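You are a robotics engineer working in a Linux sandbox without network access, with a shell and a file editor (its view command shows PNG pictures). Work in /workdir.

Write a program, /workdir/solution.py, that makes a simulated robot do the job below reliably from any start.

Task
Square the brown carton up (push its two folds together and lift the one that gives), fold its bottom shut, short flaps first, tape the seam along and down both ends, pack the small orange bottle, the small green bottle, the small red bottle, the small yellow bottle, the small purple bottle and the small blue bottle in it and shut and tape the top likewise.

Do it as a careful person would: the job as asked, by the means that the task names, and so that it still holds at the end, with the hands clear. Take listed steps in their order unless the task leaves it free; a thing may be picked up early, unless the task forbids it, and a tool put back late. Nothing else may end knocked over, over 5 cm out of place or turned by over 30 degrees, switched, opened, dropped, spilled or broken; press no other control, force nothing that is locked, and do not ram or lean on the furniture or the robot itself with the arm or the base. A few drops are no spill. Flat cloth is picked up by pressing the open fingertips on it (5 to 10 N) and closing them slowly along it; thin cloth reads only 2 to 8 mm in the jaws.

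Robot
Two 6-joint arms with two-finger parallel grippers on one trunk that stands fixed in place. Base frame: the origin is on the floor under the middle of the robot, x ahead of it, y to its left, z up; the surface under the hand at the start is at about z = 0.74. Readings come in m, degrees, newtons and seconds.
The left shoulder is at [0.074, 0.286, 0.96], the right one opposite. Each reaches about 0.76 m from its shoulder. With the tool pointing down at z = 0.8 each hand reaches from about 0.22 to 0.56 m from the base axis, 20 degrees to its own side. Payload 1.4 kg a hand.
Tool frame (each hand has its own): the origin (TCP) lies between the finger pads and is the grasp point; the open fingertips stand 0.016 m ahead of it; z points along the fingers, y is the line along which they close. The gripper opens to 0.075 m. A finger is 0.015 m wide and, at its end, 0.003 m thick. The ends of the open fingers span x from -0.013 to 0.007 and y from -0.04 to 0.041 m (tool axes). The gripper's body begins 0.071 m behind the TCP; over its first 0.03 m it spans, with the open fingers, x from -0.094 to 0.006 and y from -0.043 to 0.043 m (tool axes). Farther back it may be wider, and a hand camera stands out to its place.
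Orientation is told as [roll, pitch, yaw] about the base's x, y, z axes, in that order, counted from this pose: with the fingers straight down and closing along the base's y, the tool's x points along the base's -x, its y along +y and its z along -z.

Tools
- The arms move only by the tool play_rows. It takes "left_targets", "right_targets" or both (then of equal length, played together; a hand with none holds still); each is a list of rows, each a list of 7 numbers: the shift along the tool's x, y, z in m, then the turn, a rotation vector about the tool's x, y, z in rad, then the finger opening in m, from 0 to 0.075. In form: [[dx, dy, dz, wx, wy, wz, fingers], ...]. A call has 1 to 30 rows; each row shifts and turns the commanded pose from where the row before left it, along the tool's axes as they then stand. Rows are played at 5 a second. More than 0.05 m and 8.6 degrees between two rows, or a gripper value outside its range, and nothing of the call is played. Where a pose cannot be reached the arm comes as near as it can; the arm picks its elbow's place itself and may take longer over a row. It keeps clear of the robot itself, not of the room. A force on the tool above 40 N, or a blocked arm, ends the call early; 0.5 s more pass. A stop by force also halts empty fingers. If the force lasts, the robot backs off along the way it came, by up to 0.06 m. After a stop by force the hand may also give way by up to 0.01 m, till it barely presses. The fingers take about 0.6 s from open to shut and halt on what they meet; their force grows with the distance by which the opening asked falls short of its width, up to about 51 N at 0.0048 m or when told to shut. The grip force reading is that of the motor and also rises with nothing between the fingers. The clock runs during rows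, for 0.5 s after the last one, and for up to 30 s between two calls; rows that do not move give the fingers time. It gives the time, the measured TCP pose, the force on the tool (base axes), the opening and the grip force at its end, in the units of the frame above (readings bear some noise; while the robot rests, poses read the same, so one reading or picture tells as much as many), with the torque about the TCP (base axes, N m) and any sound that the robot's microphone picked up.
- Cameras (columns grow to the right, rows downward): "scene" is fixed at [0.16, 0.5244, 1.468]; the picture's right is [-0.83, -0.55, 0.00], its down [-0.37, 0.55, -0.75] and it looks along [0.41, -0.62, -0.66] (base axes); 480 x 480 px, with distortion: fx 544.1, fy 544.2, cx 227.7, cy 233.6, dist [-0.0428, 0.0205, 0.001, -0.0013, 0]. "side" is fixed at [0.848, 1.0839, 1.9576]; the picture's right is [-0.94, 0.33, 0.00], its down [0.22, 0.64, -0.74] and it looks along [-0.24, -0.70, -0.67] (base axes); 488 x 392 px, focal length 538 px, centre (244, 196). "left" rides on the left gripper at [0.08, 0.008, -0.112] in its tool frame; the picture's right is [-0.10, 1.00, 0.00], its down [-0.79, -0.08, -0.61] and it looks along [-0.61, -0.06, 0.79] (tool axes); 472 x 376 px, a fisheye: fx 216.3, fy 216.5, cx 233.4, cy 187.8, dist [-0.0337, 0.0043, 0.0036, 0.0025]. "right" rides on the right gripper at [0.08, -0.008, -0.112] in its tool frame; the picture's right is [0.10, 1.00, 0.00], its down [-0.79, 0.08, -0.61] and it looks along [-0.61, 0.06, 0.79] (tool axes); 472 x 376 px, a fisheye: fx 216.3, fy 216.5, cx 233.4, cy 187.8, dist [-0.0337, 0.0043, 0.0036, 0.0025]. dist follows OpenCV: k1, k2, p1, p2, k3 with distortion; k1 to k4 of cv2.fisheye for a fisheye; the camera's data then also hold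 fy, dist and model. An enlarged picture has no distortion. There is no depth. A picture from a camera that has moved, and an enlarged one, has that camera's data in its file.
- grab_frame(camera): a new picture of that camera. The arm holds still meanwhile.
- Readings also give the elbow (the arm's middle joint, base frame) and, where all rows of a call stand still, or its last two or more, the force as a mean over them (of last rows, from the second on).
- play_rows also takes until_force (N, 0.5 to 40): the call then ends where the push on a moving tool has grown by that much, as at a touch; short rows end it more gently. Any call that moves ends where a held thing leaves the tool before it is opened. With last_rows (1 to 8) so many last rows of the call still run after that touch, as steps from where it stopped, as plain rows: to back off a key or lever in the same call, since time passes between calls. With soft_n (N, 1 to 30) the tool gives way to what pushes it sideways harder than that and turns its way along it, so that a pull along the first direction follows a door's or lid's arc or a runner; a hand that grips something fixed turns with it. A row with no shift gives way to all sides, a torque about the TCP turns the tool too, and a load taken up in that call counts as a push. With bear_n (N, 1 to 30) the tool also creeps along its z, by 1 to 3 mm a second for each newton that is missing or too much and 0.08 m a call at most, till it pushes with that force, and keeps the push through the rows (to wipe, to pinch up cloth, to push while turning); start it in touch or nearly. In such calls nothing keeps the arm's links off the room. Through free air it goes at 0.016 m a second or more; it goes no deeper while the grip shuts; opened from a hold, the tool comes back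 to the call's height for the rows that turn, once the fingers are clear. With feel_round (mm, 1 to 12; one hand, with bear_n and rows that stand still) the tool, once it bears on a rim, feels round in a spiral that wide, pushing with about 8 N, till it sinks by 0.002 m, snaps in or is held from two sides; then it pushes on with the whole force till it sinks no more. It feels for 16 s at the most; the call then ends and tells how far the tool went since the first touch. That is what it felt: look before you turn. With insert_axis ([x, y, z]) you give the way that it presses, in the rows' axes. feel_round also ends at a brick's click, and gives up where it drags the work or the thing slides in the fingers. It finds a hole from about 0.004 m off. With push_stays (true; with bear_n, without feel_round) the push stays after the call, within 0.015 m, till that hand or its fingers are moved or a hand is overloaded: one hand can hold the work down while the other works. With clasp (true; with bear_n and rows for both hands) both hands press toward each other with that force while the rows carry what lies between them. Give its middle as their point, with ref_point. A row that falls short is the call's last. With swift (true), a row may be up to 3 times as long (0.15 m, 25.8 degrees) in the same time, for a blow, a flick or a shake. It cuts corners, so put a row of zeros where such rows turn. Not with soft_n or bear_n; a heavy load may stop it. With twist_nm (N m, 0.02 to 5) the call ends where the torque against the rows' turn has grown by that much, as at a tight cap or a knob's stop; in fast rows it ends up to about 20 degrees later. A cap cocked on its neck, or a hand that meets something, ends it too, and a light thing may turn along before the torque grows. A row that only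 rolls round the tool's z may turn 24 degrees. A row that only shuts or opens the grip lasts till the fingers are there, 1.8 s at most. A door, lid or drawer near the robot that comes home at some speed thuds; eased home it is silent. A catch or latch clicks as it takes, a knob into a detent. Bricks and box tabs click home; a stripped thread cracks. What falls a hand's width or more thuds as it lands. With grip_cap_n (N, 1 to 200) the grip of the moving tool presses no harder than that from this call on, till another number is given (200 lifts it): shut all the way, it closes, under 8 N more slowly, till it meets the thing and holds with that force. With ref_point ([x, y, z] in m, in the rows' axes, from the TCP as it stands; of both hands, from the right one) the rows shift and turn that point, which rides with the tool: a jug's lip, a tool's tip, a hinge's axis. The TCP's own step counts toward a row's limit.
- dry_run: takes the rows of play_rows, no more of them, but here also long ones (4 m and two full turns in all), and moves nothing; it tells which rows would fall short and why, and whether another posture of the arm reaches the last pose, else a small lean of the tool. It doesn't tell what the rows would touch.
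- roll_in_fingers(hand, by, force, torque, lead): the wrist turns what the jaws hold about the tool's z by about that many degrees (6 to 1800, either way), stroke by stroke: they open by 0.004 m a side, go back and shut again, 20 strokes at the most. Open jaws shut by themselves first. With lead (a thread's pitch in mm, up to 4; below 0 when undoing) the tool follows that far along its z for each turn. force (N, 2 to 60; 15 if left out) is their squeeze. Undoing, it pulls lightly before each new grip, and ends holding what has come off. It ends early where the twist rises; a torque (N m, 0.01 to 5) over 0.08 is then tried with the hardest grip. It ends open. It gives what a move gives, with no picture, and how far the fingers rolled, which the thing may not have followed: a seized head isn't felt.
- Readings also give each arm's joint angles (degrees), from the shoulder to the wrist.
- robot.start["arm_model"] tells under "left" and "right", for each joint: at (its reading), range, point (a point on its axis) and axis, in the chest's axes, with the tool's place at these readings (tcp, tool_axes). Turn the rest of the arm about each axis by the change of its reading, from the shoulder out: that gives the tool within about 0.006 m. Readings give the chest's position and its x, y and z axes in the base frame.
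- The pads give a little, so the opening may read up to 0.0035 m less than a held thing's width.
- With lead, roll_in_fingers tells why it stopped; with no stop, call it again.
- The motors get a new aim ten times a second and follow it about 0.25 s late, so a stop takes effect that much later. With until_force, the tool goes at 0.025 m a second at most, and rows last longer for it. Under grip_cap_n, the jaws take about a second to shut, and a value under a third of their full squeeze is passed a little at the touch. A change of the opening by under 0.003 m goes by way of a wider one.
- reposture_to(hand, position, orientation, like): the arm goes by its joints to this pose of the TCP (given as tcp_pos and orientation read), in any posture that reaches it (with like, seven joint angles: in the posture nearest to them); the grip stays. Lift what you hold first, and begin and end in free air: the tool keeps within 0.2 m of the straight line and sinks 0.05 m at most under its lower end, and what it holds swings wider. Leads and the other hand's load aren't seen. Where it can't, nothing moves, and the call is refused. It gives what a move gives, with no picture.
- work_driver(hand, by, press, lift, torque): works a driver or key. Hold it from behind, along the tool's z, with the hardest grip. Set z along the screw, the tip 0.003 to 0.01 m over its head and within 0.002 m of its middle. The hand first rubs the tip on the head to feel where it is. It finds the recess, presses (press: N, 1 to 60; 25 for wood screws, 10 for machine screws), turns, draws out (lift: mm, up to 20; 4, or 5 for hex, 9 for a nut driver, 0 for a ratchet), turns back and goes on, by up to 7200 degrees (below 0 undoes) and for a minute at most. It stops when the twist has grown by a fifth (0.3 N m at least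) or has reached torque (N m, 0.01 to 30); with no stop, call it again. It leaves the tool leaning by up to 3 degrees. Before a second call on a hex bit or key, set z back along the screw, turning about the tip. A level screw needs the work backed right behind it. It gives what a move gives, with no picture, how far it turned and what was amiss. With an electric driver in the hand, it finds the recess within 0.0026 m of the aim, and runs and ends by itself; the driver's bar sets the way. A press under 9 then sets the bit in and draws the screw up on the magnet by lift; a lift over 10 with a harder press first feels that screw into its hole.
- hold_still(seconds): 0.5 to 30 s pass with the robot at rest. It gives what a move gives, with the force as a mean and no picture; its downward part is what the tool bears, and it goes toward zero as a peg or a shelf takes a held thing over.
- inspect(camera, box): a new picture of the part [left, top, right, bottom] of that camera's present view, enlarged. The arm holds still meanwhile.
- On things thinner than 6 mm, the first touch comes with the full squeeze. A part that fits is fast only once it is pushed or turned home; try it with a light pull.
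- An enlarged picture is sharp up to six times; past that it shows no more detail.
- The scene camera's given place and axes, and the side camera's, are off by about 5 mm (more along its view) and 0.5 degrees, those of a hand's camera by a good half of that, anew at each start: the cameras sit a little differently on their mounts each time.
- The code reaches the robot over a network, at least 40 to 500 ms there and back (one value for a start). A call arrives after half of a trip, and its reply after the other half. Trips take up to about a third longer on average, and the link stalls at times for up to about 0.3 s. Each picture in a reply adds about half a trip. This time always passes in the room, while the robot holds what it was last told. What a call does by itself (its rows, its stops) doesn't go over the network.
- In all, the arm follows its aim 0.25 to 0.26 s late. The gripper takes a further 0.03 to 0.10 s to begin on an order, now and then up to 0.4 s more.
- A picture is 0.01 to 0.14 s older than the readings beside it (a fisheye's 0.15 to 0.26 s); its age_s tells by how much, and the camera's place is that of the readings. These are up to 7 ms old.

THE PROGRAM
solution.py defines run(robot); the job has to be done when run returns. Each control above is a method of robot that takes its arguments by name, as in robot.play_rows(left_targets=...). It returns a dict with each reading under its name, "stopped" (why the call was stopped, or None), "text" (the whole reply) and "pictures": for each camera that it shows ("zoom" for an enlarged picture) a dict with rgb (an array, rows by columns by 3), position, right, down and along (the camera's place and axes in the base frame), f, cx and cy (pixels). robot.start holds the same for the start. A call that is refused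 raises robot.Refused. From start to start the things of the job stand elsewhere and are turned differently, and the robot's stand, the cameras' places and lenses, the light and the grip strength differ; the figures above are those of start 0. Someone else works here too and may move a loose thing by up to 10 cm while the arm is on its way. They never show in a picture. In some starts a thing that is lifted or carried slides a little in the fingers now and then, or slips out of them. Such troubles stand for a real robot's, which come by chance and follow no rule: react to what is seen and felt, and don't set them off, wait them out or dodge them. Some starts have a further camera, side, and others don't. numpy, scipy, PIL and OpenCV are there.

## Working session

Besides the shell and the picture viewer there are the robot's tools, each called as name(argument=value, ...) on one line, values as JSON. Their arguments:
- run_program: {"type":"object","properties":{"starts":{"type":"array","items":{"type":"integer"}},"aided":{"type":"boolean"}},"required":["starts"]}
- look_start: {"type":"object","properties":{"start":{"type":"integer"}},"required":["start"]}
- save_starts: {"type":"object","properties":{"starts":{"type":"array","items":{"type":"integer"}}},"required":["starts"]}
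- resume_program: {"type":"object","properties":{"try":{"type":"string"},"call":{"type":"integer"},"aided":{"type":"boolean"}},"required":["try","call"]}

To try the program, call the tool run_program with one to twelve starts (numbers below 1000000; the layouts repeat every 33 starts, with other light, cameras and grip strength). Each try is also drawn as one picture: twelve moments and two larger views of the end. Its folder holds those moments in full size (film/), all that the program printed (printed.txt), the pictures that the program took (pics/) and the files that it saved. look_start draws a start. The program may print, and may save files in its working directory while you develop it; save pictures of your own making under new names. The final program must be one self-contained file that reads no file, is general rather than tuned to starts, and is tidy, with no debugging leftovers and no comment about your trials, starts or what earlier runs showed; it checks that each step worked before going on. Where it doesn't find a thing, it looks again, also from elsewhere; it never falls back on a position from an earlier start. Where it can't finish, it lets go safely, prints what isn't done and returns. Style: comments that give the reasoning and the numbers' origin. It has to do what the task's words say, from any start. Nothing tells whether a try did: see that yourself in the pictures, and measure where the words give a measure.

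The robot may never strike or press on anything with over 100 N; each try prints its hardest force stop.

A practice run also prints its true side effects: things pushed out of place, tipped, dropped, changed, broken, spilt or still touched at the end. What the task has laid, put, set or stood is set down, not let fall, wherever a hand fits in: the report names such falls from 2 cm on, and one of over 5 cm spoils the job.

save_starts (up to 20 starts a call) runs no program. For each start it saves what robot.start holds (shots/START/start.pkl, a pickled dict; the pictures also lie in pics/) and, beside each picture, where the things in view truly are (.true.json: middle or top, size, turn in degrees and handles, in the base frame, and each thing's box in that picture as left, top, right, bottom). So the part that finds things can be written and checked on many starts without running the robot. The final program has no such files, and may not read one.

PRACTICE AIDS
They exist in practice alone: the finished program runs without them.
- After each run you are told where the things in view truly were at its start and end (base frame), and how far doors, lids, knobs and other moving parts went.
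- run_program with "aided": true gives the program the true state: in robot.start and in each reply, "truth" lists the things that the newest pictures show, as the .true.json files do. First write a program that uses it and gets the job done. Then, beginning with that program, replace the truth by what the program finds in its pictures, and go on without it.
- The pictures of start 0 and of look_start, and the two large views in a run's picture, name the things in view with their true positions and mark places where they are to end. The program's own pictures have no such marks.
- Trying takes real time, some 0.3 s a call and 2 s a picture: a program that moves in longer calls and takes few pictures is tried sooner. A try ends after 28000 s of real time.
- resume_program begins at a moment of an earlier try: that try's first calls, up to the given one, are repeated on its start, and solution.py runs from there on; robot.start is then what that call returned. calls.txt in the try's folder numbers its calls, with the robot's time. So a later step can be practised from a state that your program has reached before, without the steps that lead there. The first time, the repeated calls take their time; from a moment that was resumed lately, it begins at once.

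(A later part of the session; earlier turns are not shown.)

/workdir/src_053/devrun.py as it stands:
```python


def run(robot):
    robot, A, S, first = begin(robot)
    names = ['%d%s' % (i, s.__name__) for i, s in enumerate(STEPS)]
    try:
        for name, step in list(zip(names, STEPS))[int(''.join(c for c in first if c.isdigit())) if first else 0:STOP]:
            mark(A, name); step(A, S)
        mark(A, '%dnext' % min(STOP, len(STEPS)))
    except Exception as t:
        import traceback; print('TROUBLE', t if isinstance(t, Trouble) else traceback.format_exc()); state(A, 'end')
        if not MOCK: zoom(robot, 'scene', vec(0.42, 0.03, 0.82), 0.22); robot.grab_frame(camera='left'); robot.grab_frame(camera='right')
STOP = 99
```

```bash
cd /workdir; sed -n 1,420p src/job2.py
```

```text
# The gun as balls, and the two grips on its handle. Only the second leaves the wrist room for the whole stroke.
GUN_BALLS = np.array([(*p, 0.031) for p in ROLL + ring(0.027, n=6)] + [(0.1, -0.025, 0, 0.028)] +
                     [(0.138, -0.045, z, 0.016) for z in (-0.014, 0.014)] + [(x, -0.018, 0, 0.017) for x in (-0.05, -0.08, -0.11, -0.14)])
CARRY_GRIP = at(vec(-0.052, -0.018, -0.018), rot(Y, -25) @ DOWN)
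WORK_GRIP = at(vec(-0.047, -0.018, -0.018), rot(Z, 180) @ DOWN)
GUN_WEIGHT, ROLLER_ROUND = 4.3, 0.012


def gun_stand(S):
    """Where the gun lies ready: at the table's edge, turned so far that the wrist gets round to the working grip."""
    p = vec(max(S.edge + 0.035, 0.31), min(0.27, S.gun_home[1, 3] - 0.045), TABLE + GUN_HEIGHT)
    return at(p, rot(Z, bearing("left", p) + 72), level(WORK_GRIP[:3, 3]))


def take_gun(A, S, grip):
    for _ in range(5):
        guess = S.gun
        A.travel("left", shifted(guess @ grip, 0.1 * Z), 0.06)
        S.gun = gun_in(S.view("left"))
        if S.gun is None:
            S.gun = guess
            find_gun(A, S)
        elif (gap(S.gun, guess) < vec(0.025, 12)).all():
            T = S.gun @ grip
            print("   gun", (S.gun[:3, 3] - TRUTH["blue tape gun"]["centre"]).round(3), round(yaw_of(S.gun) - TRUTH["blue tape gun"]["yaw"])) if not MOCK else 0  # DBG
            A.move("left", backed(T, 0.045), speed=0.08)
            A.settle("left")
            A.move("left", T, speed=0.06)
            A.settle("left")
            if 0.019 < A.fingers("left", 0) < 0.026 or MOCK:
                S.gun, S.gun_home, S.taken["left"] = None, S.gun if S.gun_home is None else S.gun_home, (S.gun, grip)
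                A.carry("left", np.c_[apply(inv(grip), GUN_BALLS[:, :3]), GUN_BALLS[:, 3]], weight=GUN_WEIGHT, middle=apply(inv(grip), 0.02 * X))
                A.move("left", shifted(T, 0.03 * Z), speed=0.06)
                state(A, "lifted", ["left"])  # DBG
                return
            A.fingers("left", 0.06)
    raise Trouble("the tape gun could not be gripped")


def put_gun(A, S, G, grip):
    A.point["left"] = TIP
    A.travel("left", shifted(G @ grip, 0.025 * Z))
    A.settle("left", 0.003)
    A.move("left", G @ grip, push=-GUN_WEIGHT * Z, speed=0.03)
    A.carry("left")
    A.push["left"] = NONE
    A.ease_off("left")
    A.fingers("left", 0.06)
    state(A, "put", ["left"])  # DBG
    S.gun = G
    A.move("left", [backed(G @ grip, 0.05), shifted(backed(G @ grip, 0.05), 0.05 * Z)], speed=0.08)
    find_gun(A, S)


def ready_gun(A, S):
    if S.gun_home is None or (gap(S.gun, gun_stand(S)) > vec(0.03, 10)).any():
        take_gun(A, S, CARRY_GRIP)
        put_gun(A, S, gun_stand(S), CARRY_GRIP)


def return_gun(A, S):
    take_gun(A, S, CARRY_GRIP)
    put_gun(A, S, S.gun_home, CARRY_GRIP)
    check((gap(S.gun, S.gun_home) < vec(0.025, 15)).all(), "the tape gun is not back in its place")
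    rest(A, *HANDS)


def facing(flap, angle):
    return OUT[flap] * cosd(angle) + Z * sind(angle)


def flap_point(flap, angle, along, depth, off):
    """A point at off over a flap's outer face, seen from the rim."""
    hinge = LONG * OUT[flap] - CARD * Z + along * Y if flap < RIGHT else WIDE * OUT[flap] + along * X
    return hinge + depth * facing(flap, angle + 90) + (CARD + off) * facing(flap, angle)


class Fold:
    """A fingertip's work on one flap. lean gives the tool's axes, seen from the rim, for each angle of the flap."""

    def __init__(self, S, hand, flap, along, depth, lean, finger=0.0):
        self.S, self.A, self.hand, self.other = S, S.arms, hand, HANDS[hand == "left"]
        self.flap, self.aim, self.spot, self.lean, self.finger = flap, vec(along, depth), vec(along, depth), lean, finger
        self.opening, self.rest = min(2 * abs(finger), OPEN), 0.0

    def corner(self, angle):
        return TIP + vec(-0.005 * np.tanh(4 * facing(self.flap, angle) @ self.lean(angle)[:, 0]), self.finger, 0)

    def place(self, angle, off=0.0):
        return self.S.rim @ at(flap_point(self.flap, angle, *self.spot, off), self.lean(angle), self.corner(angle))

    def force(self, angle, brace):
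        moment = (SHORT_CREASE if self.flap < RIGHT else LONG_CREASE) * np.clip(0.3 + (angle - self.rest) / (20 + self.rest / 2), 0, 1)
        # A push that slants downward helps to keep the carton in its place. With no hand to brace it, it has to be nearly plumb.
        way = np.clip(angle + (15 if self.flap < RIGHT else 25), 0 if brace else 76, 90)
        return -moment / max(self.spot[1], 0.028) / cosd(way - angle) * self.S.rim[:3, :3] @ facing(self.flap, way)

    def touching(self):
        """Where the fingertip is on the flap, and the flap's angle that follows from it."""
        p = apply(inv(self.S.rim) @ self.A.read(self.hand), self.corner(self.S.angles[self.flap])) - flap_point(self.flap, 0, 0, 0, -CARD)
        depth = np.hypot(p @ OUT[self.flap], p[2])
        return vec(p[1] if self.flap < RIGHT else p[0], depth), atan2d(-p @ OUT[self.flap], p[2]) + np.degrees(CARD / depth)

    def come(self, *cameras):
        self.spot = self.aim
        self.A.travel(self.hand, shifted(self.place(self.S.angles[self.flap], 0.028), 0.01 * Z), self.opening)
        self.S.look(self.hand, *cameras, shift=1, turn=4)

    def land(self, weight, brace):
        A, self.rest = self.A, self.S.angles[self.flap]
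        A.move(self.hand, [self.place(self.rest, off) for off in (0.016, 0.006)], speed=0.06)
        A.settle(self.hand)
        state(A, "ready %d" % self.flap)  # DBG
        A.play({self.hand: A.path(self.hand, self.place(self.rest), push=self.force(self.rest, brace)),
                self.other: A.path(self.other, push=-weight * Z - brace * level(self.force(self.rest, brace)))})

    def bend(self, least, end, weight=0.0, brace=0.0):
        """Bends the flap to end, or till it stalls past least. The other hand bears down with weight, and meets the share brace of the sideways push."""
        A, S, angle, stalls, lead = self.A, self.S, self.S.angles[self.flap], 0, 0.0
        if not A.push[self.hand].any():
            self.land(weight, brace)
        # Under this load the wrists' play lets the flap stay up to 25 degrees behind the readings, so the hand looks after each part of the arc.
        for _ in range(8):
            angles = np.linspace(angle, min(angle + 28, end + 3), 7)[2:]
            A.play({self.hand: [(self.place(a - lead), self.opening, self.force(a, brace)) for a in angles],
                    self.other: [(A.goal[self.other], A.grip[self.other], -weight * Z - brace * level(self.force(a, brace))) for a in angles]})
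            S.angles[self.flap] = np.clip(self.touching()[1], angle - 10, angle + 45)
            S.look(self.hand, shift=0.7, turn=3, angles=np.where(np.arange(5) == self.flap, 8, 2))
            spot, angle = self.touching()
            state(A, "fold %.0f %.0f %s" % (angles[-1], angle, (spot * 1000).round()))  # DBG
            check(0.018 < spot[1] < FLAP + 0.004 and abs(angle - angles[-1]) < 45, "the fingertip has slid off its place on the flap")
            self.spot, S.angles[self.flap] = spot + np.clip(self.aim - spot, -0.003, 0.003), angle
            stalls, lead = stalls + 1 if angle < angles[0] else 0, max(lead + 0.7 * (angle - angles[-1]), 0)
            if angle > end - 4 or stalls >= (1 if angle > least else 3):
                break
        check(angle > least, "the flap does not go down")
        return abs(spot[1] - self.aim[1])

    def release(self):
        """Follows the flap up till it has sprung back, to a good half of its angle, and lifts off."""
        angle, push = self.S.angles[self.flap], self.A.push[self.hand]
        self.S.angles[self.flap] = 0.55 * angle
        self.A.play({self.hand: [(self.place(angle * (0.5 + s / 2)), self.opening, s * s * push) for s in np.linspace(0.9, 0, 9)]})
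        self.A.move(self.hand, shifted(self.place(angle / 2, 0.012), 0.008 * Z), speed=0.06)

    def shut(self, weight, brace):
        """Bends the flap flat with an open hand, whose other finger has to land on the opposite flap."""
        for _ in range(4):
            if self.bend(82, 92, weight, brace) < 0.008:
                return
            self.release()
            self.come()
        raise Trouble("the fingers do not come down on both flaps")


def from_left(lean):
    """The tool's axes, seen from the rim, when it leans to the left with its camera on that side."""
    return rot(X, lean) @ axes(-Z, x=-Y)


def fold_short(A, S):
    """Folds the short flaps in, and leaves one finger of the left hand standing on each."""
    far = Fold(S, "left", FAR, -0.012, 0.043, lambda a: rot(Y, 8 - a / 11) @ from_left(32), 0.0375)
    near = Fold(S, "right", NEAR, 0.026, 0.031, lambda a: rot(Z, 160) @ tool(54 - a / 25, a / 30 - 22, 108), -0.0385)
    # An upright flap takes ten times the force that slides the carton, so the left hand holds the far end meanwhile.
    anchored = S.angles[FAR] < 25
    if anchored:
        pinch(A, S, "left", lambda: S.rim @ at(flap_point(FAR, S.angles[FAR], 0.008, 0.02, -CARD / 2), far.lean(0)), 0.06)
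    near.come("scene")
    near.bend(78, 92, 0, float(anchored))
    if anchored:
        A.fingers("left", OPEN)
        A.move("left", far.place(S.angles[FAR], 0.018), speed=0.08)
        S.look("left", shift=0.7, turn=4)
    else:
        far.come()
    far.shut(5, 0.8)
    back = S.rim[:3, 0]
    A.both(None, [shifted(A.goal["right"], d) for d in (0.01 * Z + 0.008 * back, 0.035 * Z + 0.066 * back)], (-7 * Z, NONE))


def right_fold(S):
    """A fingertip grips only within 38 degrees of a face's normal, so it comes upright as its flap goes down."""
    def lean(a):
        return rot(Z, 160) @ tool(8 - a / 20, np.interp(a, (0, 50, 88), (-54, -50, -27)), np.interp(a, (50, 88), (-40, 7)))

    return Fold(S, "right", RIGHT, 0.013, 0.045, lean)


def cover(A, S, right):
    """Bends the right long flap so far over the short ones that it keeps them down, and takes the left hand out from under it."""
    # Short flaps that stand above the rim wedge the long one; fingers that are deeper than 0.015 m are in its way.
    for _ in range(4):
        S.angles[[NEAR, FAR]] = 97
        S.look("left", shift=0.7, turn=3, angles=(2, 6, 6, 2, 2))
        high = A.tip("left")[2] - S.rim[2, 3] + 0.006
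        state(A, "sunk %.0f" % (high * 1000), ["left"])  # DBG
        if abs(high) < 0.004:
            break
        A.move("left", shifted(A.goal["left"], -np.clip(1.3 * high, -0.006, 0.006) * Z), push=-7 * Z, speed=0.01)
    right.come()
    right.bend(33, 48, 7, 0.9)
    A.both(None, right.place(S.angles[RIGHT]), (-6 * Z, 0.8 * right.force(48, 0)))
    A.move("left", backed(A.goal["left"], 0.09), speed=0.08)


def straddle(S):
    """Brings the open right hand over the far end of the seam."""
    both = Fold(S, "right", RIGHT, -0.06, 0.036, lambda a: rot(Z, 238) @ rot(Y, -34) @ DOWN, -0.037)
    both.come()
    return both


def fold_long(A, S, right):
    """Folds the long flaps flat, and leaves one finger of the right hand standing on each."""
    right.bend(68, 90)
    A.move("right", push=-12 * Z)
    S.angles[[NEAR, FAR, RIGHT]] = 90
    state(A, "right down")  # DBG
    left = Fold(S, "left", LEFT, 0.044, 0.042, lambda a: rot(Y, a / 4) @ from_left(np.interp(a, (20, 90), (55, 29))) @ rot(Z, 25))
    left.come()
    left.bend(68, 90, 12, 0.8)
    S.angles[LEFT] = 90
    # The right hand lets its flap rise and takes it down again with open fingers, so that the second one lands on the left flap.
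    A.move("right", push=-5 * Z)
    right.release()
    straddle(S).bend(68, 90, 8, 0.6)
    A.both(None, None, (-3 * Z, -13 * Z))
    A.move("left", shifted(A.goal["left"], 0.04 * Z), speed=0.04)
    state(A, "held")  # DBG
    check(is_shut(S, "scene", "left"), "the long flaps do not stay down under the right hand")


def is_shut(S, *cameras):
    """Looks whether the long flaps lie flat, or have sprung up."""
    guesses = [(S.rim, np.r_[S.angles[0], 90, 90, right, left, S.angles[5:]]) for right in (90, 52) for left in (90, 52)]
    S.angles, S.maybe = guesses[0][1], guesses[1:]
    S.look(*cameras, shift=1, turn=4, angles=(1, 0, 0, 6, 6))
    return S.angles[[RIGHT, LEFT]].min() > 75


def roll_tape(A, S):
    """Rolls one strip up the near end, along the seam and down the far end."""
    seam = S.rim @ pose(NONE, rot(Z, 180))
    ahead, end, top = seam[:3, 0].copy(), LONG + CARD + ROLLER_ROUND, CARD + ROLLER_ROUND

    def gun(s, z, lean):
        # Where the arm hardly reaches, the gun may run 8 degrees askew and lean 6 less. Under 42 degrees its blade would scrape the far end.
        ways = [rot(Z, 8 * k) @ rot(Y, lean - 6 * k) @ np.column_stack([-Z, -X, Y]) for k in np.linspace(0, float(lean > 45), 7)]
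        return max((seam @ at(vec(s, 0, z), R, ROLLER) @ WORK_GRIP for R in ways), key=lambda T: min(ik("left", T)[2], 30))

    def roll(place, push, hold, face=None, speed=0.025):
        paths = {"left": A.path("left", gun(*place), push=push, speed=speed, spin=15), "right": A.path("right", push=hold)}
        try:
            A.play(paths) if face is None else A.follow(paths, "left", normal=face)
        except Trouble:
            # The tape ties the gun to the carton, so the stroke goes on after a stop.
            check(A.width("left") > 0.015, "the tape gun has slipped from the hand")
        state(A, "roll %s" % (apply(inv(seam), A.tip("left")) * 1000).round(), ["left"])  # DBG
        if face is not None:
            # The roller has felt where the face truly is. Going on from there keeps the push what it should be.
            felt = -np.clip(A.miss("left") @ face, -0.005, 0.005) * face
            seam[:], A.goal["left"] = shifted(seam, felt), shifted(A.goal["left"], felt)

    A.travel("left", gun(-end - 0.03, -0.06, -24))
    A.move("left", gun(-end - 0.01, -0.06, -24), speed=0.05)
    A.settle("left")
    roll((-end, -0.06, -24), 5.5 * ahead, -13 * Z - 3 * ahead, ahead, speed=0.02)
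    for z in (-0.035, -0.01):
        roll((-end, z, -24), 5.5 * ahead + Z, -13 * Z - 3 * ahead, ahead)
    roll((-end, top + 0.002, -15), 2.5 * ahead + Z, -13 * Z)
    roll((-0.07, top + 0.006, -10), ahead, -13 * Z)
    A.trim["left"] = level(A.trim["left"])
    roll((-0.066, top, -10), ahead - 8 * Z, -13 * Z, Z, speed=0.02)
    roll((-0.05, top, -10), 2 * ahead - 9 * Z, -13 * Z, Z)
    # The roller and the tape now hold the flaps, and the right hand makes way.
    A.ease_off("right")
    A.move("right", backed(A.goal["right"], 0.04), speed=0.05)
    behind = S.rim @ at(vec(0.02, 0.04, CARD), rot(Z, 250) @ rot(Y, -28) @ DOWN)
    A.travel("right", shifted(behind, 0.03 * Z - 0.08 * seam[:3, 1]), 0)
    for s, lean in ((-0.012, 5), (0.022, 15), (0.046, 34), (0.064, 52)):
        roll((s, top, lean), 2 * ahead - 9 * Z, NONE, Z)
    A.travel("right", shifted(behind, 0.015 * Z))
    A.settle("right", 0.003)
    A.move("right", behind, push=-14 * Z, speed=0.03)
    roll((LONG, top, 52), 2 * ahead - 7 * Z, -14 * Z)
    # The roller has to be well down past the edge before it is drawn against the wall, or it climbs back on top.
    for off in (0.008, 0.02):
        roll((end + off, 0.008, 52), 2 * ahead - 3 * Z, -14 * Z)
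        roll((end + off - 0.003, -0.015, 52), -2 * Z, -14 * Z)
        if A.tip("left")[2] < seam[2, 3] - 0.007:
            break
    A.trim["left"] = NONE
    for z in (-0.018, -0.045, -0.067):
        roll((end, z, 53), -6 * ahead - 2 * Z, 3 * ahead - 14 * Z, ahead)
    # Drawn 0.1 m away from the wall with the gun tipped back, the tape parts at the blade.
    for off, lean in ((0.02, 45), (0.04, 35), (0.065, 25), (0.09, 20), (0.11, 15), (0.13, 5)):
        if off < 0.12 or not A.heard.endswith("snap"):
            roll((end + off, -0.08 - off / 10, lean), NONE, -14 * Z, speed=0.03)
    A.ease_off("right")
    A.move("right", backed(A.goal["right"], 0.05), speed=0.06)


def tape(A, S):
    take_gun(A, S, WORK_GRIP)
    A.point["left"] = apply(inv(WORK_GRIP), ROLLER)
    S.look("scene", "right", shift=0.7, turn=4, angles=(1, 0, 0, 3, 3))
    A.heard = ""
    roll_tape(A, S)
    rest(A, "right")
    put_gun(A, S, gun_stand(S), WORK_GRIP)
    rest(A, "left")
    print("   heard", A.heard.replace("rip", "r").replace("snap", "S"))  # DBG
    if not MOCK: zoom(A.robot, "scene", S.rim[:3, 3], 0.13)  # DBG
    check(is_shut(S, "scene", "right"), "the tape does not hold the flaps")
    # The tape rips once for every 0.02 m, which makes 14 times over the seam and 0.055 m down each end.
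    check(11 * "rip" in A.heard and A.heard.count("rip") >= 13, "the strip of tape is broken or too short")


def clasp(A, S, depth, roll=0.0, squeeze=4.5):
    """Takes the carton between the hands at depth under its rim, rolls it about that line, and brings it to the work place.

    The two fingertips of the open left hand turn it; the shut right hand is the bearing on the other side.
    """
    def middle():
        return pose(apply(S.rim, -depth * Z), axes(Z, y=-S.rim[:3, 1]))

    def hands(M, s, off=0.0):
        wall = (WIDE + CARD + off) * Y
        return (M @ at(wall + off * Z, rot(Y, roll * (s - 0.5)) @ rot(X, -54) @ axes(-Z, x=Y), TIP - 0.005 * X),
                M @ at(off * Z - wall, rot(Y, roll * (s - 0.5) / 5 - 24) @ rot(X, 48) @ axes(-Z, x=Y), TIP + 0.005 * X))

    for _ in range(3):
        guess = middle()
        for hand, T, opening in zip(HANDS, hands(guess, 0, 0.03), (OPEN, 0)):
            A.travel(hand, T, opening)
        S.look(*CAMERAS, angles=(1, 2, 2, 2, 2))
        if gap(middle(), guess)[0] < 0.025:
            break
    start, end = middle(), work_place(S) @ pose(NONE, rot(Z, 180))
    A.both(*(shifted(T, -0.01 * Z) for T in hands(start, 0, 0.01)), speed=0.06)
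    for hand in HANDS:
        A.settle(hand, 0.003)
    A.both(*hands(start, 0), np.outer((-1, 1), squeeze * start[:3, 1]), speed=0.02)
    state(A, "clasped")  # DBG
    grip, paths, S.maybe = inv(start) @ S.rim, {hand: [] for hand in HANDS}, [(S.rim, S.angles)]
    for s, lift in [(0, 0.004), (0, 0.008)] + [(s, 0.012) for s in np.linspace(0, 1, 21)] + [(1, 0.006), (1, 0), (1, -0.004)]:
        M = blend(start, shifted(end, start[2, 3] * Z), s)
        S.rim = M @ pose(NONE, rot(Y, roll * s)) @ grip
        S.seat()
        for hand, T in zip(HANDS, hands(shifted(middle(), lift * bool(roll) * Z), s)):
            paths[hand].append((T, A.grip[hand], -SIDE[hand] * squeeze * M[:3, 1]))
    for part in (slice(0, 9), slice(9, 16), slice(16, 23), slice(23, None)):
        A.follow({hand: path[part] for hand, path in paths.items()}, *HANDS, normal=end[:3, 1])
    state(A, "rolled")  # DBG
    A.ease_off(*HANDS)
    A.both(*hands(middle(), 1, 0.03), speed=0.05)
    S.look(*CAMERAS, angles=(1, 2, 2, 2, 2))


def astray(S):
    """The stroke with the tape gun leaves the arms only 0.02 m and 6 degrees of latitude."""
    return S.rim[2, 2] > 0.5 and (gap(S.rim, shifted(work_place(S), S.rim[2, 3] * Z)) > vec(0.022, 6)).any()


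def arrange(A, S):
    """Before each stage: the bottles have to be out of the way, and the carton where both hands reach round it."""
    rest(A, *HANDS)
    S.look("scene", "right", angles=(1, 3, 3, 3, 3))
    for name in ("scene", "right") if S.bottles else ():
        spot_bottles(S, name)
    make_room(A, S)
    for _ in range(2):
        if astray(S):
            # Till its bottom is taped, the carton folds up again under more than 4 N.
            clasp(A, S, 0.05, squeeze=4.5 if S.angles[5] > 45 else 2.5)


def shut(A, S):
    """Folds the upper end shut, short flaps first, and tapes it."""
    ready_gun(A, S)
    arrange(A, S)
    right = right_fold(S)
    if S.angles[[RIGHT, LEFT]].min() > 75:
        # A strip that has come out too short holds the flaps down for the next one.
        straddle(S).land(0, 0)
        A.move("right", push=-13 * Z)
    else:
        if S.angles[RIGHT] < 35:
            fold_short(A, S)
            cover(A, S, right)
        else:
            right.come()
        fold_long(A, S, right)
    tape(A, S)


def turn_over(A, S):
    """Stands the carton on its taped end, by two quarter turns: that is as far as the left wrist rolls."""
    if S.angles[5] < 45:
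        S.rim, S.angles = S.rim @ pose(-HIGH * Z, rot(Y, 180)), np.r_[180 - S.angles[0], np.zeros(4), np.full(4, 90)]
    arrange(A, S)
    for _ in range(4):
        if S.rim[2, 2] < 0.5:
            clasp(A, S, 0.056 if S.rim[2, 2] < -0.5 else 0.045, -90)
    check(S.rim[2, 2] > 0.5, "the carton does not turn over")


def next_slot(S):
    """Where the next bottle's foot goes, seen from the rim: first the corners, 6 mm from the walls, then the gaps between them."""
    if len(S.packed) < 4:
        return grid((-0.053, 0.053), (-0.028, 0.028), 0)[len(S.packed)]
    spots = grid(np.arange(-0.02, 0.021, 0.002), -0.028 if len(S.packed) == 4 else np.arange(0.018, 0.032, 0.002), 0)
    gaps = np.c_[np.linalg.norm(spots[:, None] - list(S.packed.values()), axis=2) - ROUND, WIDE - spots[:, 1]]
    return spots[np.exp(-gaps / 0.002).sum(1).argmin()]


def standing(S, hold, foot, tilt, yaw):
```

```bash
cd /workdir; sed -n 420,560p src/job2.py; cat src/devrun.py; cat src/dbg.py
```

```text
def standing(S, hold, foot, tilt, yaw):
    """The tool's pose that has the held bottle over a point of the carton's floor, tilted about the rim's x and y."""
    R = rot(X, tilt[0]) @ rot(Y, tilt[1]) @ rot(Z, yaw - yaw_of(hold))
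    return S.rim @ pose(foot + (CARD - HIGH + ROUND * sind(np.hypot(*tilt))) * Z, R) @ hold


def roomiest(S, hold, foot, yaws=(0, 20, -20, 45, 70, 90)):
    """The room that the hand has at best with the bottle on foot, and the tilt and yaw that give it. A bottle topples from 25 degrees on."""
    balls, walls = np.array(gripper("right", 0.04)), S.solids()
    # A flap's edge does not get in between the hand's parts, so the gaps between the balls are filled.
    filled = np.unique((balls[:-3, None] + balls[:-3]).reshape(-1, 4) / 2, axis=0)
    balls = np.vstack([filled, balls[-3:], (*apply(inv(hold), 0.07 * Z), 0.013)])
    others = [(S.rim @ pose(p + (CARD - HIGH + TALL / 2) * Z), vec(0.015, 0.015, TALL / 2)) for p in S.packed.values()]

    def merit(tilt, yaw):
        T = shifted(standing(S, hold, foot, tilt, yaw), 0.004 * Z)
        hull = apply(T, balls[:, :3]), balls[:, 3]
        least = min(room(hull, walls[::3] + walls[1::3]), room(hull, others) + 0.004, margin("right", shifted(T, 0.06 * Z)) / 1000, 0.014)
        return least - 0.0003 * np.hypot(*tilt)

    tilts = [t for t in grid(np.arange(-10, 11, 2.5), np.arange(-10, 11, 2.5), 0)[:, :2] if np.hypot(*t) < 11.3]
    return max(((merit(tilt, yaw), tilt, yaw) for tilt in tilts for yaw in yaws), key=lambda c: c[0])


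def stow(A, S, colour):
    """Stands a bottle in the carton. The hand only fits near the middle, so the bottle leans that way till it is let go."""
    foot = next_slot(S)
    entry = foot * vec(0.3, 0.75 if len(S.packed) < 5 else 1, 0)
    holds = {lean: at((TALL - CAP_TALL / 2) * Z, tool(lean, 0, 0), CAP_GRIP) for lean in (12, 20, 28, 36)}
    hold = take_bottle(A, S, colour, {lean: roomiest(S, H, foot)[0] + 0.004 for lean, H in holds.items()})
    _, tilt, yaw = roomiest(S, hold, foot)
    first = roomiest(S, hold, entry, [yaw])[1]
    print("   stow", foot, round(atan2d(np.hypot(*hold[:2, 2]), -hold[2, 2])), tilt, yaw, first, round(_ * 1000))  # DBG

    def over(height):
        # High over the flaps the arm reaches only with the bottle leaning toward it.
        ways = [standing(S, hold, entry + height * Z, first * (height < 0.1) + lean * vec(-0.5, 0.87), yaw) for lean in range(0, 28, 3)]
        return max(ways, key=lambda T: min(margin("right", T), 8))

    A.travel("right", over(0.2))
    S.look("scene", "right", shift=1, turn=4, angles=(1, 2, 2, 2, 2))
    A.move("right", [over(0.2), over(0.16), over(0.125)], speed=0.08)
    try:
        S.look("right", shift=0.5, turn=2, angles=(0, 1, 1, 1, 1))
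        A.move("right", over(0.12), speed=0.05)
        A.settle("right")
        for height in (0.07, 0.014):
            A.follow({"right": A.path("right", over(height), speed=0.05)}, "right")
            state(A, "in", ["right"])  # DBG
            check(A.miss("right")[2] > -0.014, "the bottle does not go in")
        S.look("right", shift=0.4, turn=2, angles=(0, 1, 1, 1, 1))
        for height in (0.009, 0.006):
            A.follow({"right": A.path("right", standing(S, hold, foot + height * Z, tilt, yaw), speed=0.04)}, "right")
            state(A, "in", ["right"])  # DBG
        set_bottle(A, standing(S, hold, foot, tilt, yaw), 0.042)
    except Trouble:
        # A bottle that leaves the fingers between the walls is in the carton all the same.
        if 0.024 < A.width("right") < 0.04:
            A.trim["right"] = NONE
            A.move("right", [over(height) for height in (0.07, 0.12, 0.16, 0.2)], speed=0.06)
            raise
        A.carry("right")
    S.packed[colour] = level(apply(inv(S.rim) @ A.read("right") @ inv(hold), NONE))
    A.move("right", [shifted(A.goal["right"], 0.025 * Z), over(0.11)], speed=0.06)
    S.look("scene", "right", shift=1, turn=4, angles=(1, 2, 2, 2, 2))
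    stowed(S); print("   noted", (S.packed[colour] * 1000).round())  # DBG


def pack(A, S):
    arrange(A, S)
    for colour in HUES:
        if colour not in S.packed:
            stow(A, S, colour)


def worked(step, A, *more):
    try:
        step(A, *more)
    except (Trouble, A.robot.Refused) as trouble:
        print("Trouble: %s." % trouble)
        troubled(A)  # DBG
        return False
    return True


def withdraw(A, hand):
    if 0.001 < A.width(hand) < 0.045:
        A.fingers(hand, 0.045)
    A.move(hand, shifted(backed(A.goal[hand], 0.03), 0.01 * Z), speed=0.06)


def let_go(A, S):
    """Frees the hands after a failed step. What they still carry goes back to where it was taken from."""
    worked(Arms.ease_off, A, *HANDS)
    empty = [hand for hand in HANDS if not len(A.held[hand]) or A.width(hand) < 0.015]
    for hand in empty:
        A.carry(hand)
        worked(withdraw, A, hand)
    for hand, put in zip(HANDS, (put_gun, stand_bottle)):
        if hand not in empty:
            worked(put, A, S, *S.taken[hand])
    for hand in HANDS:
        if not len(A.held[hand]):
            worked(rest, A, hand)


def take_stock(A, S):
    """Looks how things stand after a failed step."""
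    check(not any(len(A.held[hand]) for hand in HANDS), "a hand is not free")
    if not S.bottles and not S.packed:
        return
    # Let go, a folded flap springs back by nearly half, unless tape or a long flap keeps it down.
    held = S.angles
    sprung = np.r_[held[0], np.where(held[1:5] > 16, 0.62 * held[1:5] - 8, held[1:5]), held[5:]]
    guesses = [np.where(np.isin(np.arange(9), kept), held, sprung) for kept in ((), (NEAR, FAR), (NEAR, FAR, RIGHT), (NEAR, FAR, RIGHT, LEFT))]
    S.angles, S.maybe = guesses[int(held[RIGHT] > 55)], S.maybe + [(S.rim, angles) for angles in np.unique(guesses, axis=0)]
    doubt = (2, 0, 0, 18, 0) if lies_flat(S) else np.r_[8, 6 + sprung[1:5].clip(0, 40) / 4]
    worked(lambda A: S.look("scene", shift=3, turn=12, angles=doubt), A)
    for hand in HANDS:
        overlook(A, S, hand, 0.2 * SIDE[hand])
    S.look(*CAMERAS, shift=2, turn=8, angles=doubt)
    find_gun(A, S)
    find_bottles(A, S)


STEPS = [("find the things", survey), ("square the carton up", square_up), ("shut and tape the bottom", shut), ("turn the carton over", turn_over),
         ("pack the bottles", pack), ("shut and tape the top", shut), ("put the tape gun back", return_gun)]


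def achieved(step, A, S):
    for again in range(4):
        if (not again or worked(take_stock, A, S)) and worked(step, A, S):
            return True
        let_go(A, S)
    return False


def run(robot):
    robot, A, S, first = begin(robot)
    names = ['%d%s' % (i, s.__name__) for i, (_, s) in enumerate(STEPS)]
    try:
        for name, (_, step) in list(zip(names, STEPS))[int(''.join(c for c in first if c.isdigit())) if first else 0:STOP]:
            mark(A, name)
            if not achieved(step, A, S): print('GAVE UP'); return
        mark(A, '%dnext' % min(STOP, len(STEPS)))
    except Exception as t:
        import traceback; print('CRASH', traceback.format_exc()); troubled(A)
STOP = 99


# ---- practice helpers ----
import pickle, time
np.set_printoptions(precision=4, suppress=True, linewidth=200)
TRUTH = {}
def truth(r):
    for t in r.get('truth', []): TRUTH.pop(t['name'], None); TRUTH[t['name']] = t
    return {t['name']: t for t in r.get('truth', [])}
def zoom(robot, cam, P, half=0.15):
    c = robot.start['pictures'].get(cam) if cam in ('scene', 'side') else None
    if c is None:
        c = CAMS.get(cam) if cam in ('scene', 'side') else None
    if c is None:
        c = CAMS[cam] = robot.grab_frame(camera=cam)['pictures'][cam]
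    q = project(c, P); h = c['f'] * half / np.linalg.norm(np.asarray(P) - c['position'])
    H, W = c['rgb'].shape[:2]
    q = np.clip(q, h, [W - h, H - h])
    r = robot.inspect(camera=cam, box=[int(max(q[0] - h, 0)), int(max(q[1] - h, 0)), int(min(q[0] + h, W)), int(min(q[1] + h, H))])
    return r
CAMS = {}
def state(A, tag='', hands=HANDS, r=None):
    t = TRUTH
    s = '%s #%d' % (tag, A.robot.n)
    for h in hands:
        e = -A.miss(h) * 1000
        w = np.degrees(rotvec(A.read(h)[:3, :3] @ A.goal[h][:3, :3].T))
        s += ' | %s e(%.0f %.0f %.0f; %.0f %.0f %.0f) F(%.1f %.1f %.1f) w%.1f' % (h[0], *e, *w, *A.force(h), A.width(h) * 1000)
    c = truth(A.last).get('brown carton')
    if c: s += ' | C %s y%.0f t%.0f' % (c['centre'], c.get('yaw', 999), c.get('tilt', 999))
    for n, v in sorted(truth(A.last).items()):
        if 'wall' in n and ' W' not in s: s += ' W%.0f' % (180 - v['now'] if 'back' in n else v['now'])
        if 'flap' in n and abs(v['now']) > 2: s += ' %s%.0f' % (''.join(w[0] for w in n.split()[2:]).replace('bf', 'B').replace('tf', 'T'), v['now'])
    g = t.get('blue tape gun')
    if g and abs(g['centre'][2] - 0.769) > 0.001: s += ' | G %s y%.0f t%.0f' % (g['centre'], g['yaw'], g['tilt'])
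    for l in A.last['text'].split('\n'):
        if not l.startswith(('left_', 'right_', 'chest', 'time_s', 'stop', 'left hand out', 'right hand out')) and 'joints allow' not in l: s += '\n      > ' + l
    print(s)
import os
RUNNO = int(os.path.basename(os.getcwd()).split('_')[0]) if '/runs/' in os.getcwd() else 0
STARTNO = int(os.getcwd().split('start')[-1].split('_')[0]) if RUNNO else 0
VAR = STARTNO // 33 % 4
class Logged:
    def __init__(s, robot):
        s.r = robot; s.start = robot.start; s.Refused = robot.Refused; s.f = open('log.pkl', 'wb'); s.A = s.S = None; s.n = 0; s.stage = None
    def __getattr__(s, name):
        def call(**k):
            r = getattr(s.r, name)(**k); s.n += 1
            truth(r)
            pickle.dump(dict(name=name, args=k, n=s.n, wall=time.time(), stage=s.stage, reply={a: b for a, b in r.items() if a != 'pictures'}, arms=s.A and {k: v for k, v in vars(s.A).items() if k not in ('robot', 'last', 'things')}, truth=TRUTH, sight=s.S and {k: v for k, v in vars(s.S).items() if k not in ('arms', 'views')}), s.f); s.f.flush()
            return r
        return call
def begin(robot):
    import json, glob
    for f in glob.glob('/workdir/shots/%d/pics/*.true.json' % (STARTNO % 33)): truth({'truth': json.load(open(f))['things']})
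    robot = Logged(robot); truth(robot.start); robot.A = Arms(robot); robot.S = Sight(robot.A); first = None
    if robot.start['time_s'] > 0:
        for p in sorted(glob.glob('/workdir/runs/*_start%d/marks.pkl' % STARTNO)):
            for l in pickle.load(open(p, 'rb')):
                if abs(l['time'] - robot.start['time_s']) < 2.5 and np.abs(np.subtract(l['pos'], robot.start['left_tcp_pos'] + robot.start['right_tcp_pos'])).max() < 0.004:
                    vars(robot.A).update(l['arms']); TRUTH.update(l['truth']); vars(robot.S).update(l['sight']); robot.A.heard = ''; robot.S.packed = robot.S.packed if isinstance(robot.S.packed, dict) else dict.fromkeys(robot.S.packed, NONE); robot.n = l['n']; first = l['stage']
        assert first, 'no mark'
    return robot, robot.A, robot.S, first
MARKS = []
def mark(A, stage):
    import copy
    r = A.robot; A.last = r.hold_still(seconds=0.5)
    MARKS.append(copy.deepcopy(dict(n=r.n, stage=stage, time=A.last['time_s'], pos=list(A.last['left_tcp_pos']) + list(A.last['right_tcp_pos']), truth=TRUTH,
        arms={k: v for k, v in vars(A).items() if k not in ('robot', 'last', 'things')}, sight={k: v for k, v in vars(r.S).items() if k != 'arms'})))
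    pickle.dump(MARKS, open('marks.pkl', 'wb')); print('== %s @%d t=%.0f' % (stage, r.n, A.last['time_s']))
def spotted(S, name, cam, seen):
    print('  spot#%d %s' % (S.arms.robot.n, name), *['%s(%.0f %.0f; %.2f)' % (c[0], *(p - TRUTH['small %s bottle' % c]['centre'])[:2] * 1000, s) for c, (p, s) in seen.items() if 'small %s bottle' % c in TRUTH])
import sys, builtins
_out = open('out.txt', 'w') if RUNNO else sys.stdout
def print(*a, **k): builtins.print(*a, **k, file=_out, flush=True)
MOCK = False

def skew(): return ([90] + [180 - v['now'] if 'back' in n else v['now'] for n, v in TRUTH.items() if 'wall' in n])[-1]
def rim():
    c = TRUTH['brown carton']; R = rot(Z, c['yaw']); w = skew()
    return pose(c['centre'] + R @ vec(0.055 * cosd(w), 0.0018 + 0.055 * sind(w), 0.0625), R)
def report(S, cams, good):
    W = S.solids(); c = TRUTH.get('brown carton', dict(centre=NONE, yaw=0)); T = min((W[6][0], W[9][0]), key=lambda T: np.linalg.norm(T[:3, 3] - c['centre']))
    print('  look#%d %s q%s K(%.3f %.3f %.3f; %.0f) %s err(%.0f %.0f %.0f; %.0f)' % (S.arms.robot.n, ''.join(n[0] for n in cams), np.round(good, 2), *S.rim[:3, 3], atan2d(S.rim[1, 0], S.rim[0, 0]), ' '.join('%.0f' % a for a in S.angles), *(T[:3, 3] - c['centre']) * 1000, wrap(2 * (atan2d(T[1, 0], T[0, 0]) - c['yaw'])) / 2),
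          *[S.arms.off[n].round(1) for n in cams if n in HANDS])
    s = np.linspace(-1, 1, 9); o = np.ones(9); P = np.vstack([np.c_[s, -o, o], np.c_[o, -o, -s], np.c_[-s, -o, -o], np.c_[-o, -o, s]])
    for n, cam in cams.items():
        cam = S.corrected(n, cam); im = cam['rgb'][:, :, ::-1].copy()
        for T, h in W: cv2.polylines(im, [((project(cam, apply(T, P * h)) - .5) * 16).astype(np.int32)], True, (0, 255, 0), 1, cv2.LINE_AA, 4)
        cv2.imwrite('L%03d_%s.png' % (S.arms.robot.n, n), cv2.addWeighted(im, 0.45, cam['rgb'][:, :, ::-1].copy(), 0.55, 0))
def viewpoint(A, hand, P, normal, n=1500):
    rng = np.random.default_rng(1); free = A.freedom(hand, 0.075); best = (-9, ik(hand, A.goal[hand]))
    for i in range(n):
        q = np.clip(best[1] + rng.normal(size=6) * rng.choice([5, 15, 40]), *LIMITS.T); T = fk(hand, q); d = apply(T, vec(0.08, 0, -0.112)) - P
        v = -unit(d) @ T[:3, :3]
        s = min(unit(d) @ normal, 0.75) + 3 * min(v @ vec(-0.2, 0, 0.98) - 0.85, 0) - 2 * abs(np.linalg.norm(d) - 0.2)
        if s > best[0] and free(T).min() > 0.03: best = s, q
    return fk(hand, best[1])
def folded(S, flap, end):
    if MOCK: return
    which = 'top' if S.packed else 'bottom'
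    a = sorted(v['now'] for n, v in TRUTH.items() if which + ' flap' in n and (('left' in n or 'right' in n) == (flap < 3)))
    if 'truth' in S.arms.last and a[flap % 2] < end - 22: raise Trouble('TRUE flap %d at %s' % (flap, a))
def stowed(S):
    print('   packed', *['%s(%.0f %.0f %.0f; t%.0f)' % (n.split()[1][0], *apply(inv(S.rim), v['centre']) * 1000, v.get('tilt', 0)) for n, v in TRUTH.items() if 'bottle' in n and np.abs(apply(inv(S.rim), v['centre'])[:2]).max() < 0.08])
def troubled(A):
    state(A, 'end')
    if not MOCK: zoom(A.robot, 'scene', vec(0.42, 0.03, 0.82), 0.22); A.robot.grab_frame(camera='left'); A.robot.grab_frame(camera='right')
```

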